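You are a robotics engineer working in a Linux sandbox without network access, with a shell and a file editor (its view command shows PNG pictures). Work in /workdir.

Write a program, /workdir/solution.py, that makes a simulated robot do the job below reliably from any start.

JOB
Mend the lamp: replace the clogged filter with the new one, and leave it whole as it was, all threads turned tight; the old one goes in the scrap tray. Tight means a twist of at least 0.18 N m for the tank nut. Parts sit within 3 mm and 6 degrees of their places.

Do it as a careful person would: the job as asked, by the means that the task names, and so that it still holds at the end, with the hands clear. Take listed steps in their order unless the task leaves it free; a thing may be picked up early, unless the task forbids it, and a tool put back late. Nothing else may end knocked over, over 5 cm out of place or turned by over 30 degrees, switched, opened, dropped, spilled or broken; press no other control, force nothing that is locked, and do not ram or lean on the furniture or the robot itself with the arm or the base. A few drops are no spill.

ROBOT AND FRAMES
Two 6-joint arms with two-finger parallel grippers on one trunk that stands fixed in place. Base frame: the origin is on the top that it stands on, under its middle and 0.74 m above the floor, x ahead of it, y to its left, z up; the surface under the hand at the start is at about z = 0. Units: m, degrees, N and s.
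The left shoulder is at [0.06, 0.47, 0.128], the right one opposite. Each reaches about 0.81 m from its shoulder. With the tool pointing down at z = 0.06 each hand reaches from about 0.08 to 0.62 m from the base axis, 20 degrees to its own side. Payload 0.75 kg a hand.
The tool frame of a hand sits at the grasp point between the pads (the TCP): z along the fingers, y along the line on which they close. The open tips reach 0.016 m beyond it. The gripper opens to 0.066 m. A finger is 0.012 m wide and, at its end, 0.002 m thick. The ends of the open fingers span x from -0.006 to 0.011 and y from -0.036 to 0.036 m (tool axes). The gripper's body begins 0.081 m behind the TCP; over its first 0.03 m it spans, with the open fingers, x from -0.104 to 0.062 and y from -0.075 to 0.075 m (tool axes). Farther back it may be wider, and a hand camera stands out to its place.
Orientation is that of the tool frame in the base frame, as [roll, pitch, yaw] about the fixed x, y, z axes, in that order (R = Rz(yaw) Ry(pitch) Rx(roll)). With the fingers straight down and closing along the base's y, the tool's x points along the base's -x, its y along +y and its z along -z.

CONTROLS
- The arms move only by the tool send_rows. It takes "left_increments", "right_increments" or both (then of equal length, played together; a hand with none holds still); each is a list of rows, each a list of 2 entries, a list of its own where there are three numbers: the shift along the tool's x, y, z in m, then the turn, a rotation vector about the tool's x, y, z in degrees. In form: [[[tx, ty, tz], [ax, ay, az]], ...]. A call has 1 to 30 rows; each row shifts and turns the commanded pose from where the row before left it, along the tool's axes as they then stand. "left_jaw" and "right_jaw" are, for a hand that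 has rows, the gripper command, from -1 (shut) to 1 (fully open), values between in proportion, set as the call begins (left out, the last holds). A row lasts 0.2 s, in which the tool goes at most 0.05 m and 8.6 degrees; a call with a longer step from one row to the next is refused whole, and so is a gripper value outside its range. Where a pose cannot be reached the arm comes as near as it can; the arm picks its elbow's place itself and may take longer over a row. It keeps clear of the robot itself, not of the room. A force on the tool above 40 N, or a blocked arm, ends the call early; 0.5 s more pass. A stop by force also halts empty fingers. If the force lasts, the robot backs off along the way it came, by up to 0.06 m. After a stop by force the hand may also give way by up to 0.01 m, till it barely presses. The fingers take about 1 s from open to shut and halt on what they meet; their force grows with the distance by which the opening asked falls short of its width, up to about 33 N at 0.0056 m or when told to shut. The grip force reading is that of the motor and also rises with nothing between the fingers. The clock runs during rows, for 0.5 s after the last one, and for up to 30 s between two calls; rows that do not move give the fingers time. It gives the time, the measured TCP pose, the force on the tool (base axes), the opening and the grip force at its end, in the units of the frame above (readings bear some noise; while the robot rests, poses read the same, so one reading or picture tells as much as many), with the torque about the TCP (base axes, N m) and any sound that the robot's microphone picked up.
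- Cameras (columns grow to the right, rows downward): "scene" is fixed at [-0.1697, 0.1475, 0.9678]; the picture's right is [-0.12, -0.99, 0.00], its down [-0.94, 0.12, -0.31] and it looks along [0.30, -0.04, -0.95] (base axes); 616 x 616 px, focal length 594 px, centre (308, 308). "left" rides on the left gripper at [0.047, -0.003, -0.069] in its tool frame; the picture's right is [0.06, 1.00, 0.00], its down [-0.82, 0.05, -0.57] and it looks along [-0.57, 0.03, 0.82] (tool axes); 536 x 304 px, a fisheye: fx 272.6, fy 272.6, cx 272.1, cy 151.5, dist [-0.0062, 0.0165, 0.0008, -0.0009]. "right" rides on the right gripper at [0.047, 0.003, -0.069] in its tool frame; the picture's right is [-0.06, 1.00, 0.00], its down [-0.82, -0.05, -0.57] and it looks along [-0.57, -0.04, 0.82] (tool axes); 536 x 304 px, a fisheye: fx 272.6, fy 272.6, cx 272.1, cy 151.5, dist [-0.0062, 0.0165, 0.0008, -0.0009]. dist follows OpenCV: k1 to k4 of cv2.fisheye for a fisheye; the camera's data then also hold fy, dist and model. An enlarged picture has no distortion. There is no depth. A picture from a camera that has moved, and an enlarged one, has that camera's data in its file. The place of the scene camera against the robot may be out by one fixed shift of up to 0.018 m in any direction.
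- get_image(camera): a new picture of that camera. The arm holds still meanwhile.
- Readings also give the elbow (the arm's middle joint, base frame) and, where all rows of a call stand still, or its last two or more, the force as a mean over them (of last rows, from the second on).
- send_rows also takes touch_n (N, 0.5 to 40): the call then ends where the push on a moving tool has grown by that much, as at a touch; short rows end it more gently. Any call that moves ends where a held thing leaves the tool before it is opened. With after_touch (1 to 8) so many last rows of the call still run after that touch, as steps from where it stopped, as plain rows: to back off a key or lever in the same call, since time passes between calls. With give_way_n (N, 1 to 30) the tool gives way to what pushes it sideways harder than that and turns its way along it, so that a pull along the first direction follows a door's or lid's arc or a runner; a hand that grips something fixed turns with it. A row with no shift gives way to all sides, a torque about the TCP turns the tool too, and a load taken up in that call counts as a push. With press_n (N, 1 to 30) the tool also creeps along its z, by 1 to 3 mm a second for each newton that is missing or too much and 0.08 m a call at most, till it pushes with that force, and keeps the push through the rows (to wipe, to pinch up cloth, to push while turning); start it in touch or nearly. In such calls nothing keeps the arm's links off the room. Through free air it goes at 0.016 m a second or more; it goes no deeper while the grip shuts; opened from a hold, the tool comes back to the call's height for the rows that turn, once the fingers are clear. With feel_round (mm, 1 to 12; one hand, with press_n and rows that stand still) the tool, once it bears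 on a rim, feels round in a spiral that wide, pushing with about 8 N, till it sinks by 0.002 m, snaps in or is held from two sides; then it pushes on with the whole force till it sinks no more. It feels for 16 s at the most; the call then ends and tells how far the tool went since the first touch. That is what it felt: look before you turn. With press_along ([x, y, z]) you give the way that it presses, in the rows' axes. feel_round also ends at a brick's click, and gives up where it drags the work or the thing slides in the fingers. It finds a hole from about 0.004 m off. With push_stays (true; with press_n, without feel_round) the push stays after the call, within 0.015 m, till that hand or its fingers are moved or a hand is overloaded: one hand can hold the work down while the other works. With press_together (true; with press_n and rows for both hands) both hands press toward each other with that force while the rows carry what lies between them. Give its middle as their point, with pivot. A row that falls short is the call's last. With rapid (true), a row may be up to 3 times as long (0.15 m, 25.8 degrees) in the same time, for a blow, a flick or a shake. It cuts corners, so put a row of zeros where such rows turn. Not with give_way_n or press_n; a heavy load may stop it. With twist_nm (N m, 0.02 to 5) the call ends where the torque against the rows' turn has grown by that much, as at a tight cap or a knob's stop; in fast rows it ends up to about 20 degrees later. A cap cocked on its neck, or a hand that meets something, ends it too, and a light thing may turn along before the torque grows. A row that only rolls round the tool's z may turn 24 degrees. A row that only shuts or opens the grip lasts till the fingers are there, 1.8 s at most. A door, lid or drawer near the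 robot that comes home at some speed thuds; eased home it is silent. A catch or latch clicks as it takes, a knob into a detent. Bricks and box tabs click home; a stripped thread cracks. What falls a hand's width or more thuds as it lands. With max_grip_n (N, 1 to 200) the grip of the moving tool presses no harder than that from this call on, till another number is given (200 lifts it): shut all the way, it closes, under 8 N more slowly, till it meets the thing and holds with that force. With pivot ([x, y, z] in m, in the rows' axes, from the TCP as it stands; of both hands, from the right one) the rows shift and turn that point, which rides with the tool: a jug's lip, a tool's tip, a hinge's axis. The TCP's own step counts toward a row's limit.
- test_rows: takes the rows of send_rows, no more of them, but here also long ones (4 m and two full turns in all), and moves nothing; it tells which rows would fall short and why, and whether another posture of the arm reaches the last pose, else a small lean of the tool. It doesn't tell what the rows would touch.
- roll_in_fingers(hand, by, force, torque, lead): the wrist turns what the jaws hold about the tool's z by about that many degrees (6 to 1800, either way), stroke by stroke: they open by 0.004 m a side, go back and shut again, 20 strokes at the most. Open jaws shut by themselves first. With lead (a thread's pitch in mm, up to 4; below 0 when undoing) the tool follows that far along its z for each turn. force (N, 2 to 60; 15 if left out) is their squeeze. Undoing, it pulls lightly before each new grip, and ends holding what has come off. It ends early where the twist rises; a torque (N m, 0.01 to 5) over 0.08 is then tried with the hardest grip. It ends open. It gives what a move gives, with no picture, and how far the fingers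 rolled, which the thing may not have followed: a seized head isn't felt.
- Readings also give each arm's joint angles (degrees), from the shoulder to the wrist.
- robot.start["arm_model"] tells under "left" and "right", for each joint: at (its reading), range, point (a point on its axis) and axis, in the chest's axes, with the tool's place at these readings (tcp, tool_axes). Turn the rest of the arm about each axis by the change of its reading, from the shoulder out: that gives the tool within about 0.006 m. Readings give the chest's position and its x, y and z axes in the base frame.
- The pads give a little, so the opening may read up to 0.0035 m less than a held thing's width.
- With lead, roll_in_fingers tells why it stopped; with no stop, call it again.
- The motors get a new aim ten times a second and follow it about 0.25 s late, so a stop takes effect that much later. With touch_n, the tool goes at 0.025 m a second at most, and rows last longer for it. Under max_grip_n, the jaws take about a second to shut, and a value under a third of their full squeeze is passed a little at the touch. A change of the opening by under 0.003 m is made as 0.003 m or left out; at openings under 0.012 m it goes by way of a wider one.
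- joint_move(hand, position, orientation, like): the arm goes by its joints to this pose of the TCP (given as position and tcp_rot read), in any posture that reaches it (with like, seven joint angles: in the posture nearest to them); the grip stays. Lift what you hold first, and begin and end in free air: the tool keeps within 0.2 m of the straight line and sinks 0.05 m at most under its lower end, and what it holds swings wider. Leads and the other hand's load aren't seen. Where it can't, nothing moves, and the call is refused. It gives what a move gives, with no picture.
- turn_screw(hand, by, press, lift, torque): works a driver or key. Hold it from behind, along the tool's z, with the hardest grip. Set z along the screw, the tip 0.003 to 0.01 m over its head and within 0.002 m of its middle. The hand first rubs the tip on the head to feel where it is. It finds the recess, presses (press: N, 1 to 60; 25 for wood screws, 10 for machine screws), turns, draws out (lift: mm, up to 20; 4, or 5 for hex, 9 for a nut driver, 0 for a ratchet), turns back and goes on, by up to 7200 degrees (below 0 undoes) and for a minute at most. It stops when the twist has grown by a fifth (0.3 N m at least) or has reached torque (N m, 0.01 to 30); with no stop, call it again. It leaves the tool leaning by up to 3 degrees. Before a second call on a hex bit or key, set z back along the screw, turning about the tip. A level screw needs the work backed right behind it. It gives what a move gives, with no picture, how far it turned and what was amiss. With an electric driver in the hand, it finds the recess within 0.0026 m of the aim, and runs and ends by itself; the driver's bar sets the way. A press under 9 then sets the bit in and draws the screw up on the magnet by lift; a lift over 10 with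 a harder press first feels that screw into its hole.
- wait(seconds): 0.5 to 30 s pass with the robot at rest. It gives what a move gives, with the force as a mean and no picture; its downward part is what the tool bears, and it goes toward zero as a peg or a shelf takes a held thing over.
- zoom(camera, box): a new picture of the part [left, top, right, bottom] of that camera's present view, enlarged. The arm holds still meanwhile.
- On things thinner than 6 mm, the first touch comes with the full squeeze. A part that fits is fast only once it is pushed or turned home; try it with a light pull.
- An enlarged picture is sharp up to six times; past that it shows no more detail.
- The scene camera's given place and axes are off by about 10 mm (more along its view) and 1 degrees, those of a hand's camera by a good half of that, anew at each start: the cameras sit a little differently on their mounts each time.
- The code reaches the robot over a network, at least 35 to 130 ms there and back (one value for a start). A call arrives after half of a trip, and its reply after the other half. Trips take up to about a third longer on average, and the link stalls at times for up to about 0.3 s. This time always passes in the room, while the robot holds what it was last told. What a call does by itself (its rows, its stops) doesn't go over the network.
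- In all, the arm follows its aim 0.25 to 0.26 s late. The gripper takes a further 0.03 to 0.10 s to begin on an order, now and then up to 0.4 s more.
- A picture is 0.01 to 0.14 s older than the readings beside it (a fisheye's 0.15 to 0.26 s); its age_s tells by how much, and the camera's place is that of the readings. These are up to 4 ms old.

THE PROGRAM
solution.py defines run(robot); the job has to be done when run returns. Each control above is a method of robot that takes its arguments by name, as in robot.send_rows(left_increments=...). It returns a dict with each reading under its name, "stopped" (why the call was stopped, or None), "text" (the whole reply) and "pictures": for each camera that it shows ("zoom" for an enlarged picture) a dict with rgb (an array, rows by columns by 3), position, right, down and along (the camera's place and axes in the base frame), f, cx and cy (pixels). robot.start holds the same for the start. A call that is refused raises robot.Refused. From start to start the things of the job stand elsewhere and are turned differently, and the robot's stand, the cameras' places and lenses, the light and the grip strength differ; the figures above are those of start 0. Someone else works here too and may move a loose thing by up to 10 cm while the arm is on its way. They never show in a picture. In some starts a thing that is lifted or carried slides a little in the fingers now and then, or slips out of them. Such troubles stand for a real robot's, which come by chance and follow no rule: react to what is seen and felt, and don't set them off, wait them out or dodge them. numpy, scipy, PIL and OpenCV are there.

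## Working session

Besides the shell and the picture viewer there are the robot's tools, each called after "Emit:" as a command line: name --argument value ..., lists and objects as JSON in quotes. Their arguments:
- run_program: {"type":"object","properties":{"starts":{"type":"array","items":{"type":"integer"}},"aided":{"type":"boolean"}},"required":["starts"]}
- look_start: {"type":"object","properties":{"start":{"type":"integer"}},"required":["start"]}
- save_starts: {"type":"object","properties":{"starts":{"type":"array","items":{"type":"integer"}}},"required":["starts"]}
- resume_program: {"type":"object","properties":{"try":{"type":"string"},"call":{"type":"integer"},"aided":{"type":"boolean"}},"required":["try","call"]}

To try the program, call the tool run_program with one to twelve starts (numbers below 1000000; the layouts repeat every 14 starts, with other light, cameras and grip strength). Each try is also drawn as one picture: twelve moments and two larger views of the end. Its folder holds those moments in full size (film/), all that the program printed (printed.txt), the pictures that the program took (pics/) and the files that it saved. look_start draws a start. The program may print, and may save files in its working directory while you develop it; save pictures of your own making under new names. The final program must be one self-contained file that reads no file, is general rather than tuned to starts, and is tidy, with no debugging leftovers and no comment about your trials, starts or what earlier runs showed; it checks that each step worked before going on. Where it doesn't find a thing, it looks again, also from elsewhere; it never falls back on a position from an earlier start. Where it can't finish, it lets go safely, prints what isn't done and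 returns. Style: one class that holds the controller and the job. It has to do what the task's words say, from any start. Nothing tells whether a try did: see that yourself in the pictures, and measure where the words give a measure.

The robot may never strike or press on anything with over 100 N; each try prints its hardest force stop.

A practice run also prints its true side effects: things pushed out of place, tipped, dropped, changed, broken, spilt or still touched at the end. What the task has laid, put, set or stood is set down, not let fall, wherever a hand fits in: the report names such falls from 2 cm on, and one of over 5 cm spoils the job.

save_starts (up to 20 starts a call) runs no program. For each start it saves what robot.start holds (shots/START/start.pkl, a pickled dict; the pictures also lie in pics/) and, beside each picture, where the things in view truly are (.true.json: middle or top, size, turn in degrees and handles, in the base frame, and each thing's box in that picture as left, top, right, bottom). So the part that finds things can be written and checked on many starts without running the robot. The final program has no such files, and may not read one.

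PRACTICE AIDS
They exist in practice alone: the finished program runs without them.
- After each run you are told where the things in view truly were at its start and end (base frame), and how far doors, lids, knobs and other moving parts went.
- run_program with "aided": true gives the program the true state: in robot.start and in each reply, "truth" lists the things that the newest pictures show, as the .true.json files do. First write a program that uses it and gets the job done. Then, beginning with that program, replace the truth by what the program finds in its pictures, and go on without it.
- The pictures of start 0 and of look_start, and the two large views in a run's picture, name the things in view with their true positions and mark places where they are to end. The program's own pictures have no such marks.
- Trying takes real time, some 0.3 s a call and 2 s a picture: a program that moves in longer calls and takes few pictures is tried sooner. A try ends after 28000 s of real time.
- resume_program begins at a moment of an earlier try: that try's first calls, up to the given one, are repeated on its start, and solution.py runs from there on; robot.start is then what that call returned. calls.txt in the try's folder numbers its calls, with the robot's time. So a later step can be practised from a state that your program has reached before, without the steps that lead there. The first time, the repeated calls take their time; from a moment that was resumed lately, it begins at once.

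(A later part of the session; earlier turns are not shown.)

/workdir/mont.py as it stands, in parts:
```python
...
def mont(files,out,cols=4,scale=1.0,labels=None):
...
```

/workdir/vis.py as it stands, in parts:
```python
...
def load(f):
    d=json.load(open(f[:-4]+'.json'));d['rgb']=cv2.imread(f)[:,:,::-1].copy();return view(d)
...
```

View /workdir/m1.png

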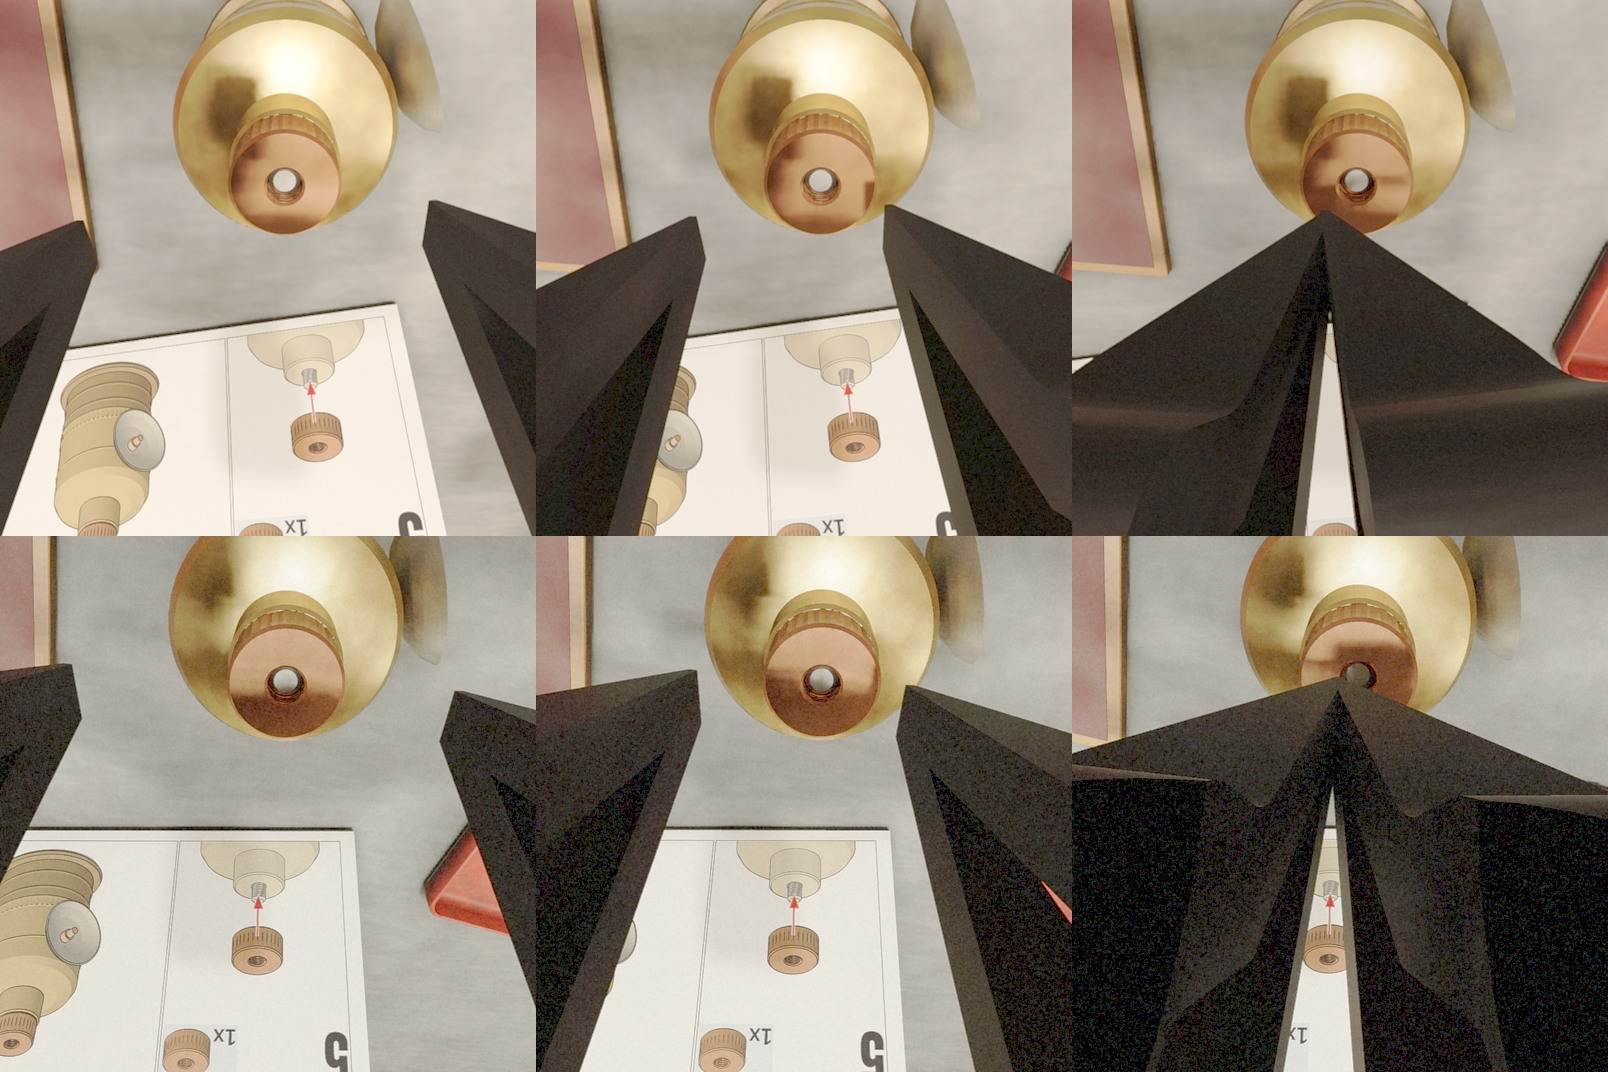

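```bash
cd /workdir; ls; cat lib.py; cat mot.py
```

```text
__pycache__
clk.py
lib.py
m1.png
m2.png
m_cup.png
m_filt.png
m_nut.png
mont.py
mot.py
pics
plot.py
runs
shapes.py
shots
solution.py
start0
t1.py
t2.py
vis.py
import numpy as np, os, pickle
from scipy.spatial.transform import Rotation as Rot
np.set_printoptions(precision=4,suppress=True,linewidth=170)
def rpy(r): return Rot.from_euler('xyz',r,degrees=True).as_matrix()
def down(yaw):
    # tool z down, tool x toward heading yaw
    c,s=np.cos(np.radians(yaw)),np.sin(np.radians(yaw))
    x=np.array([c,s,0]);z=np.array([0,0,-1.]);return np.column_stack([x,np.cross(z,x),z])
class B:
    def __init__(s,robot):
        s.r=robot; s.last=dict(robot.start); s.n=0; s.log=[]
    def call(s,name,**k):
        r=getattr(s.r,name)(**k); s.n+=1
        s.last.update(r); s.log.append((name,k,r)); return r
    def pose(s,h): return np.array(s.last[h+'_position']),rpy(s.last[h+'_tcp_rot'])
    def rows(s,p0,R0,p1,R1,v=0.03,w=7,nmin=1):
        rv=Rot.from_matrix(R0.T@R1).as_rotvec()
        n=int(max(nmin,np.ceil(np.linalg.norm(p1-p0)/v),np.ceil(np.degrees(np.linalg.norm(rv))/w)))
        out=[];R=R0.copy();dR=Rot.from_rotvec(rv/n).as_matrix()
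        for i in range(n):
            out.append([(R.T@(p1-p0)/n).tolist(),np.degrees(rv/n).tolist()]);R=R@dR
        return out
    def move(s,h,p,R=None,v=0.03,w=7,**k):
        p0,R0=s.pose(h)
        if R is None: R=R0
        rows=s.rows(p0,R0,np.array(p,float),R,v,w)
        for i in range(0,len(rows),30):
            r=s.call('send_rows',**{h+'_increments':rows[i:i+30]},**k)
        p1,R1=s.pose(h)
        print(s.n,'move',h,'aim',np.array(p),'err mm',(p1-p)*1000,'rot',Rot.from_matrix(R1@R.T).as_rotvec(degrees=True),'F',s.last[h+'_force'],r['stopped'])
        return r
    def shift(s,h,d,n=1,rv=(0,0,0),**k):
        p0,R0=s.pose(h)
        r=s.call('send_rows',**{h+'_increments':[[(R0.T@np.array(d)/n).tolist(),(R0.T@np.array(rv,float)/n).tolist()]]*n},**k)
        p1,R1=s.pose(h)
        print(s.n,'shift',h,np.array(d)*1000,'went',(p1-p0)*1000,'at',p1,'F',s.last[h+'_force'],'w',s.last[h+'_grip_width'],r['stopped'])
        return r
    def jaw(s,h,j,**k):
        r=s.call('send_rows',**{h+'_increments':[[[0,0,0],[0,0,0]]],h+'_jaw':j},**k)
        print(s.n,'jaw',h,j,s.last[h+'_grip_width'],s.last[h+'_grasp_force'],s.last[h+'_position'],s.last[h+'_force'])
        return r
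    def pic(s,c): return s.call('get_image',camera=c)['pictures'][c]
    def thing(s,name):
        return [t for t in s.last['truth'] if t['name']==name][0]
    def zoom_at(s,pic,cam,P,half):
        d=np.array(P)-pic['position'];z=d@pic['along']
        u=pic['cx']+pic['f']*(d@pic['right'])/z;v=pic['cy']+pic['f']*(d@pic['down'])/z;h=pic['f']*half/z
        return s.call('zoom',camera=cam,box=[int(u-h),int(v-h),int(u+h),int(v+h)])['pictures']['zoom']

IDX=[0,1,3,4,5,6]
class Kin:
    def __init__(s,m,chest=(0,0,0.128)):
        s.q0=np.radians(np.array(m['at'])[IDX]); s.P=np.array(m['point'])[IDX]+chest
        A=np.array(m['axis'])[IDX]; s.A=A/np.linalg.norm(A,axis=1)[:,None]
        s.t=np.array(m['tcp'])+chest; s.R=Rot.from_matrix(np.array(m['tool_axes']).T).as_matrix()
        s.lim=np.radians(np.array(m['range'])[IDX])
    def fk(s,q):
        R=np.eye(3);t=np.zeros(3);ax=[];pt=[]
        for i in range(6):
            ax.append(R@s.A[i]);pt.append(R@s.P[i]+t)
            Ri=Rot.from_rotvec(s.A[i]*(q[i]-s.q0[i])).as_matrix()
            t=t+R@(s.P[i]-Ri@s.P[i]);R=R@Ri
        p=R@s.t+t;ax=np.array(ax);pt=np.array(pt)
        J=np.vstack([np.cross(ax,p-pt).T,ax.T])
        return p,R@s.R,J
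    def ik(s,p,R,q):
        q=np.array(q,float)
        for i in range(40):
            p0,R0,J=s.fk(q)
            e=np.r_[p-p0,Rot.from_matrix(R@R0.T).as_rotvec()]
            if np.abs(e).max()<1e-7: break
            d=np.linalg.solve(J.T@J+1e-6*np.eye(6),J.T@e)
            q=q+d*min(1,0.3/np.abs(d).max())
        return q
from lib import *
def rot(v): return Rot.from_rotvec(v).as_matrix()
def rotvec(R): return Rot.from_matrix(R).as_rotvec()
class M(B):
    def __init__(s,robot):
        super().__init__(robot)
        st=robot.start
        if 'arm_model' not in st:
            st=pickle.load(open('/workdir/shots/0/start.pkl','rb'))
        s.K={h:Kin(st['arm_model'][h]) for h in('left','right')}
        s.qc={h:s.q(h)-s.lag(h,s.q(h),np.ones(6))*0 for h in s.K}
        s.data=[];s.quiet=False;s.hide=['filter']
    def q(s,h):
        p,R=s.pose(h)
        return s.K[h].ik(p,R,np.radians(np.array(s.last[h+'_joint angles'])[IDX]))
    def lag(s,h,q,sg):
        p,R,J=s.K[h].fk(q)
        w=p-0.2*R[:,2]-s.K[h].P[1]; r=np.hypot(w[0],w[1])
        up=np.array([-.15,-0.25+1.75*(r-.26),-.15,-.15,-.15,-.2])
        dn=np.array([.15,1.6+4.5*(r-.26),.4,.15,.25,.2])
        return np.radians(np.where(sg>0,up,dn))
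    def play(s,h,qs,**k):
        K=s.K[h];rows=[];p0,R0,_=K.fk(s.qc[h])
        for q in qs:
            p1,R1,_=K.fk(q)
            rows+=s.rows(p0,R0,p1,R1,0.045,8.0 if np.abs(rotvec(R0.T@R1)[:2]).max()>1e-3 else 23);p0,R0=p1,R1
        for i in range(0,len(rows),30):
            r=s.call('send_rows',**{h+'_increments':rows[i:i+30]},**k)
            if r['stopped']: break
        s.qc[h]=qs[-1].copy()
        return r
    def line(s,h,p,R,v=0.025,w=7,hold=0.0,**k):
        K=s.K[h];p0,R0=s.pose(h);q=s.q(h);q0=q.copy();p=np.array(p,float)
        rv=rotvec(R0.T@R)
        n=int(max(1,np.ceil(np.linalg.norm(p-p0)/v),np.ceil(np.degrees(np.linalg.norm(rv))/w)))
        path=[q]
        for i in range(1,n+1):
            path.append(K.ik(p0+(p-p0)*i/n,R0@rot(rv*i/n),path[-1]))
        qc=s.qc[h].copy();cmds=[];ref=q.copy();last=np.zeros(6)
        for i in range(1,n+1):
            d=path[i]-ref;mv=np.abs(d)>np.radians([.04,.12,.06,.06,.06,.15])
            lg=s.lag(h,path[i],d)
            new=np.where(mv,path[i]-lg,qc)
            if i==1 and n>1 and mv[1] and abs(ref[1]-lg[1]-qc[1])>np.radians(.7):
                pre=qc.copy();pre[1]=ref[1]-lg[1];cmds.append(pre)
            ref=np.where(mv,path[i],ref);last=np.where(mv,np.sign(d),last);qc=new;cmds.append(qc)
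        r=s.play(h,cmds,**k)
        q1=s.q(h)
        s.data.append((h,q0,q1,path[-1],s.qc[h].copy(),last))
        return r
    def goto(s,h,p,R=None,tol=0.001,tries=4,v=0.025,w=7,**k):
        p=np.array(p,float)
        if R is None:R=s.pose(h)[1]
        for i in range(tries):
            q0=s.q(h)
            r=s.line(h,p,R,v,w,**k)
            _,_,q1,qt,qc,last=s.data[-1]
            moved=(np.abs(q1-q0)>np.radians(.5))&(last!=0)
            est=np.clip(qc,q1-s.lag(h,q1,-np.ones(6)),q1-s.lag(h,q1,np.ones(6)))
            est=np.where(moved,q1-s.lag(h,q1,last),est)
            s.qc[h]=qc+0.75*(est-qc)
            p1,R1=s.pose(h)
            if not s.quiet: print(s.n,'goto',h,p,'err',np.round((p1-p)*1000,1),'dq',np.round(np.degrees(q1-qt),2),last.astype(int),'F',s.last[h+'_force'],r['stopped'] or '')
            if np.linalg.norm(p1-p)<tol or r['stopped']: break
        return r
    def roll(s,h,deg,dz=0,step=20,**k):
        n=int(np.ceil(abs(deg)/step))
        r=s.call('send_rows',**{h+'_increments':[[[0,0,dz/n],[0,0,deg/n]]]*n},**k)
        p,R,_=s.K[h].fk(s.qc[h])
        q=s.qc[h].copy();q[5]+=np.radians(deg)*(1 if h=='right' else -1)
        s.qc[h]=s.K[h].ik(p+R[:,2]*dz,R@rot([0,0,np.radians(deg)]),q)
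        return r
    def tr(s,cam='scene'):
        s.pic(cam);s.show()
    def show(s):
        for t in s.last['truth']:
            if 'centre' in t and t['name'] not in s.hide and not any(k in t['name'] for k in('leaf','board','tray')): print('  |',t['name'][-6:],t['centre'],t['yaw'],t['tilt'],end='')
        print()
    def extra(s,r): return r['text'].split('chest axes')[1].split('\n',1)[-1].replace('\n','; ')[:200]
```

```bash
cd /workdir; cat vis.py; cat shapes.py; cat solution.py; cat mont.py; cat plot.py
```

```text
import numpy as np, cv2, json
from scipy.spatial.transform import Rotation as Rot
UP=np.array([0,0,1.])
def unit(v): return v/np.linalg.norm(v,axis=-1,keepdims=True)
def rot(v): return Rot.from_rotvec(v).as_matrix()
def upright(axis):
    c=np.cross(UP,axis);s=np.linalg.norm(c)
    return np.eye(3) if s<1e-9 else rot(c/s*np.arctan2(s,axis[2]))
def view(pic):
    img=np.sqrt(np.asarray(pic['rgb'],np.float32)+6)
    return dict(rgb=np.asarray(pic['rgb']),img=img,o=np.array(pic['position'],float),R=Rot.from_matrix(np.array([pic['right'],pic['down'],pic['along']],float)).as_matrix(),f=pic['f'],c=np.array([pic['cx'],pic['cy']],float),dist=pic.get('dist') if pic.get('model')=='fisheye' else None)
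def load(f):
    d=json.load(open(f[:-4]+'.json'));d['rgb']=cv2.imread(f)[:,:,::-1].copy();return view(d)
def project(v,P):
    d=(P-v['o'])@v['R'].T
    if v['dist'] is None: return v['c']-.5+v['f']*d[...,:2]/np.maximum(d[...,2:],1e-4)
    r=np.hypot(d[...,0],d[...,1])+1e-12;t=np.arctan2(r,d[...,2]);k=v['dist'];t2=t*t
    return v['c']-.5+v['f']*(t*(1+t2*(k[0]+t2*(k[1]+t2*(k[2]+t2*k[3]))))/r)[...,None]*d[...,:2]
def ray(v,uv):
    x=(np.asarray(uv,float)-v['c']+.5)/v['f']
    if v['dist'] is None: return unit(np.concatenate([x,np.ones_like(x[...,:1])],-1))@v['R']
    r=np.linalg.norm(x,axis=-1)+1e-12;t=r.copy();k=v['dist']
    for _ in range(6):
        t2=t*t;t=r/(1+t2*(k[0]+t2*(k[1]+t2*(k[2]+t2*k[3]))))
    return np.concatenate([x*(np.sin(t)/r)[...,None],np.cos(t)[...,None]],-1)@v['R']
def sample(img,uv):
    m=uv.reshape(-1,2).astype(np.float32);n=len(m);w=1024
    m=np.concatenate([m,np.zeros(((-n)%w,2),np.float32)]).reshape(-1,w,2)
    out=cv2.remap(img,m,None,cv2.INTER_LINEAR,borderMode=cv2.BORDER_REPLICATE)
    return out.reshape(m.shape[0]*w,-1)[:n].reshape(uv.shape[:-1]+(-1,))
def hidden(prof,eye,P):
    """points P (part frame) that the solid with this profile hides from eye"""
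    d=unit(eye-P);t=np.geomspace(.0006,.2,48)
    Q=P[:,None]+d[:,None]*t[:,None]
    z=np.maximum.accumulate(prof[:,1])+np.arange(len(prof))*1e-8
    return (np.hypot(Q[...,0],Q[...,1])<np.interp(Q[...,2],z,prof[:,0],0,0)-2e-5)[:,:].any(1)
def outline(prof,eye,step):
    """visible rim and silhouette points with tangents and (vertex, vertex, share) in the part's frame"""
    P,T,I=[],[],[]
    for i,(r,z,use) in enumerate(prof):
        if use:
            n=int(np.clip(2*np.pi*r/step,12,160));a=(np.arange(n)+.5)*2*np.pi/n
            P.append(np.c_[r*np.cos(a),r*np.sin(a),np.full(n,z)]);T.append(np.c_[-np.sin(a),np.cos(a),np.zeros(n)]);I.append(np.c_[np.full(n,i),np.full(n,i),np.zeros(n)])
    rho,phi=np.hypot(eye[0],eye[1]),np.arctan2(eye[1],eye[0])
    for i,((r0,z0,_),(r1,z1,_)) in enumerate(zip(prof,prof[1:])):
        if z1-z0<.002: continue
        c=(r0+(r1-r0)/(z1-z0)*(eye[2]-z0))/max(rho,1e-9)
        if abs(c)>=1: continue
        n=int(max(2,(z1-z0)*np.sqrt(1-c*c)*rho/np.linalg.norm(eye-[0,0,z0])/step*1.5));s=(np.arange(n)+.5)/n
        for a in(phi+np.arccos(c),phi-np.arccos(c)):
            A=np.array([r0*np.cos(a),r0*np.sin(a),z0]);B=np.array([r1*np.cos(a),r1*np.sin(a),z1])
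            P.append(A+s[:,None]*(B-A));T.append(np.tile(unit(B-A),(n,1)));I.append(np.c_[np.full(n,i),np.full(n,i+1),s])
    P,T,I=np.vstack(P),np.vstack(T),np.vstack(I)
    ok=~hidden(prof,eye,P)
    return P[ok],T[ok],I[ok]
def draw(v,items,out=None,scale=1):
    im=cv2.resize(v['rgb'][:,:,::-1],None,fx=scale,fy=scale,interpolation=cv2.INTER_CUBIC)
    im=(255*(im/255.)**.7).astype(np.uint8)
    for prof,p,a,col in items:
        R=upright(a);d=np.linalg.norm(v['o']-p)
        P,T,_=outline(prof,(v['o']-p)@R,7*d/v['f']/scale)
        for u in (project(v,P@R.T+p)+.5)*scale-.5:
            if np.abs(u).max()<5000: cv2.circle(im,(int(round(u[0]*8)),int(round(u[1]*8))),6,col,-1,cv2.LINE_AA,3)
    if out: cv2.imwrite(out,im)
    return im
def edges(v,P,T,reach):
    """for model points: pixel, normal, signed distance to the best edge nearby, its strength"""
    uv=project(v,P);t=unit(project(v,P+1e-4*T)-uv+1e-12);n=np.c_[-t[:,1],t[:,0]]
    L=int(np.ceil(reach))+4;s=np.arange(-L,L+1)
    prof=sample(v['img'],uv[:,None,None]+n[:,None,None]*s[:,None,None]+t[:,None,None]*np.array([-2.,-1,0,1,2])[:,None]).mean(2)
    g=np.linalg.norm(2*(prof[:,3:-1]-prof[:,1:-3])+prof[:,4:]-prof[:,:-4],axis=2)/8
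    a,b,c=g[:,:-2],g[:,1:-1],g[:,2:];s=s[3:-3]
    k=np.argmax(np.where((b>=a)&(b>=c),np.sqrt(b)*np.exp(-.5*(s/(.6*reach))**2),0),1);i=np.arange(len(P))
    a,b,c=a[i,k],b[i,k],c[i,k]
    d=s[k]+np.clip(.5*(a-c)/np.minimum(a-2*b+c,-1e-9),-.5,.5)
    h,w=v['img'].shape[:2]
    inside=(uv>3).all(1)&(uv<[w-4,h-4]).all(1)&((P-v['o'])@v['R'][2]>.01)
    noise=np.percentile(g[inside],30) if inside.any() else 1
    return uv,n,d,np.clip((b/noise-2.5)/3,0,1)*inside,inside
def fit(views,prof,p,a,reaches=(14,9,6,4,3,2,2),sig=(.02,.02,.02,.1,.1),dbg=None):
    p0,a0=p.copy(),a.copy();mid=.5*(prof[:,1].min()+prof[:,1].max())
    for reach in reaches:
        R=upright(a);J,D,W,I,X=[],[],[],[],[]
        for v in views:
            P,T,idx=outline(prof,(v['o']-p)@R,6*np.linalg.norm(v['o']-p-a*mid)/v['f'])
            Pw=P@R.T+p
            uv,n,d,w,ins=edges(v,Pw,T@R.T,reach)
            G=np.stack([((project(v,Pw+1e-5*e)-uv)*n).sum(1)*1e5 for e in np.eye(3)],1)
            J.append(np.c_[G,np.cross(Pw-p,G)@R[:,:2]][ins]);D.append(d[ins]);W.append(w[ins]);I.append(idx[ins])
            X.append(np.c_[((G@R)[:,:2]*unit(P[:,:2])).sum(1),G@a][ins])
        J,D,W=np.vstack(J),np.concatenate(D),np.concatenate(W)
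        pr=1/np.array(sig)**2;e=np.r_[p0-p,np.cross(a,a0)@R[:,:2]];x=np.zeros(5)
        for c in (reach,reach/2,reach/3,reach/3):
            w=W/(1+((D-J@x)/c)**2)**2
            H=J.T@(J*w[:,None])/4+np.diag(pr);x=np.linalg.solve(H,J.T@(w*D)/4+pr*e)
        p=p+x[:3];a=rot(R[:,:2]@x[3:])@a
    if dbg is not None: dbg.update(J=J,D=D-J@x,w=w,I=np.vstack(I),X=np.vstack(X))
    return p,a,float((W*np.exp(-.5*(D-J@x)**2)).sum()/max(len(W),1)),np.linalg.inv(H)
def response(v,blur):
    key=('grad',blur)
    if key not in v:
        im=cv2.GaussianBlur(v['img'],(0,0),blur)
        gx,gy=cv2.Sobel(im,-1,1,0)/8,cv2.Sobel(im,-1,0,1)/8
        xx,yy,xy=(gx*gx).sum(2),(gy*gy).sum(2),(gx*gy).sum(2)
        m=xx+yy;k=m+(.35/blur)**2
        t=np.dstack([(xx-yy)/k,2*xy/k]);t[:2]=t[-2:]=0;t[:,:2]=t[:,-2:]=0
        v[key]=t
    return v[key]
def scores(v,prof,p,a,shifts,blur,n=150):
    R=upright(a);P,T,_=outline(prof,(v['o']-p)@R,.002)
    k=np.linspace(0,len(P)-1,min(n,len(P))).astype(int);P=P[k]@R.T+p;T=T[k]@R.T
    t=unit(project(v,P+1e-4*T)-project(v,P)+1e-12)
    o=np.c_[t[:,1]**2-t[:,0]**2,-2*t[:,0]*t[:,1]]
    return (sample(response(v,blur),project(v,P[None]+shifts[:,None]))*o).sum(2).mean(1)
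def locate(views,prof,p,a,span=.02,depth=(0,),sig=(.02,.02,.02,.1,.1),best=3):
    v=views[0];mid=p+a*prof[:,1].mean();d=mid-v['o'];px=np.linalg.norm(d)/v['f'];d=unit(d)
    e1=unit(np.cross(d,v['R'][0]));e2=np.cross(d,e1)
    step=max(span/20,2*px);g=np.arange(-span,span+1e-9,step)
    S=np.array([x*e1+y*e2+z*d for z in depth for x in g for y in g])
    sc=scores(v,prof,p,a,S,round(max(1,.5*step/px),1))
    out=[]
    for _ in range(best):
        k=np.argmax(sc);out.append(fit(views,prof,p+S[k],a,sig=sig))
        sc[np.linalg.norm(S-S[k],axis=1)<2.5*step]=-1
    return max(out,key=lambda r:r[2])
import numpy as np
mm=lambda L:np.array(L,float)*[.001,.001,1]
S=dict(
pot=mm([(41,0,1),(41,2.8,1),(35,7,1),(35,16,0),(35.8,17.4,1),(35,18.9,1),(35,30,0),(35.8,31.5,1),(35,33,1),(35,40,1),(32.5,40,1),(32.5,46.5,1),(31,48,1),(4,48,1),(4,126.8,0),(2.8,128,1)]),
tank=mm([(36,0,1),(36,8,1),(35.5,9,1),(35.5,33,1),(36.1,34,1),(35.5,35,1),(35.5,50,1),(32.9,55,1),(15,60,1),(15,77,1),(14,78,1),(4.5,78,1)]),
nut=mm([(13.2,0,1),(14,.8,1),(14,13.2,1),(13.2,14,1),(4.5,14,1)]),
cup=mm([(22.5,0,1),(22.5,15,1),(21.5,16.6,1),(4.5,16.6,1)]),
filt=mm([(17.8,0,1),(19,1.1,1),(19,20.9,1),(17.8,22,1),(5.7,22,1)]))
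S['lamp']=np.vstack([S['pot'][:10],S['tank'][:-1]+[0,.04,0],S['nut']+[0,.118,0]])
import sys,os
sys.path.insert(0,'/workdir')
from mot import *
def run(robot):
    b=M(robot);b.quiet=True
    L=np.array(b.thing('tank nut')['centre']);out={'L':L}
    for h,sg in(('right',-1),('left',1)):
        b.goto(h,[0.2,sg*0.12,0.24],down(180),tries=1)
        b.goto(h,[L[0],L[1],0.175],down(180),tries=2)
        D=out[h]=dict(f=[],r=[])
        for j in (1,0.1,-0.7,-1):
            b.jaw(h,j);b.call('wait',seconds=.6)
            D['f'].append((b.last[h+'_grip_width'],b.pose(h),b.pic(h),b.call('zoom',camera=h,box=[140,20,400,280])['pictures']['zoom']))
        b.jaw(h,1)
        for a in (0,-60,120,-60):
            if a: b.roll(h,a)
            b.call('wait',seconds=.6)
            D['r'].append((b.pose(h),b.call('zoom',camera=h,box=[180,0,360,180])['pictures']['zoom']))
        b.goto(h,[0.2,sg*0.25,0.24],down(180),tries=1)
    pickle.dump(out,open('cal.pkl','wb'))
import sys
from PIL import Image, ImageDraw
def mont(files,out,cols=4,scale=1.0,labels=None):
    ims=[Image.open(f).convert('RGB') if isinstance(f,str) else Image.fromarray(f) for f in files]
    ims=[i.resize((int(i.width*scale),int(i.height*scale)),Image.LANCZOS) for i in ims]
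    w=max(i.width for i in ims);h=max(i.height for i in ims)
    rows=(len(ims)+cols-1)//cols
    M=Image.new('RGB',(w*cols,h*rows))
    d=ImageDraw.Draw(M)
    for k,i in enumerate(ims):
        M.paste(i,((k%cols)*w,(k//cols)*h))
        t=labels[k] if labels else (files[k][-40:] if isinstance(files[k],str) else str(k))
        d.text(((k%cols)*w+3,(k//cols)*h+3),t,fill=(0,255,255))
    M.save(out)
if __name__=='__main__':
    mont(sys.argv[4:],sys.argv[1],int(sys.argv[2]),float(sys.argv[3]))
import numpy as np, cv2
def plot(panels,out,cols=3,w=500,h=260):
    rows=(len(panels)+cols-1)//cols
    M=np.full((rows*h,cols*w,3),255,np.uint8)
    C=[(255,0,0),(0,0,255),(0,140,0),(0,140,255),(140,0,140),(0,0,0)]
    for k,(title,series) in enumerate(panels):
        ox,oy=(k%cols)*w,(k//cols)*h
        X=np.concatenate([s[0] for s in series]);Y=np.concatenate([s[1] for s in series])
        x0,x1,y0,y1=X.min(),X.max()+1e-9,Y.min(),Y.max()+1e-9
        f=lambda x,y:(int(ox+50+(x-x0)/(x1-x0)*(w-60)),int(oy+h-20-(y-y0)/(y1-y0)*(h-40)))
        for v in np.linspace(y0,y1,5):
            cv2.line(M,f(x0,v),f(x1,v),(225,225,225));cv2.putText(M,'%.3g'%v,(ox,f(x0,v)[1]+4),0,0.4,(0,0,0))
        for v in (x0,x1): cv2.putText(M,'%.3g'%v,(f(v,y0)[0]-25,oy+h-4),0,0.4,(0,0,0))
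        for s,c in zip(series,C):
            P=[f(x,y) for x,y in zip(s[0],s[1])]
            if len(s)<3:
                for a,b in zip(P,P[1:]): cv2.line(M,a,b,c,1,cv2.LINE_AA)
            for a in P: cv2.circle(M,a,1,c,-1)
        cv2.putText(M,title,(ox+60,oy+14),0,0.45,(0,0,0))
    cv2.imwrite(out,M)
```

```bash
cd /workdir; python3 - <<'E'
import pickle,numpy as np
from mont import mont
ims=[];lab=[]
for s in (0,1):
    c=pickle.load(open(f'runs/014_start{s}/cal.pkl','rb'))
    for k,(w,pose,fi,z) in enumerate(c['right']['f']):
        ims.append(np.asarray(z['rgb']));lab.append(f'{s} w={w}')
    for k,(pose,z) in enumerate(c['right']['r']):
        ims.append(np.asarray(z['rgb']));lab.append(f'{s} r{k}')
mont(ims,'m1.png',4,0.75,lab)
E
```

```text
(no output)
```

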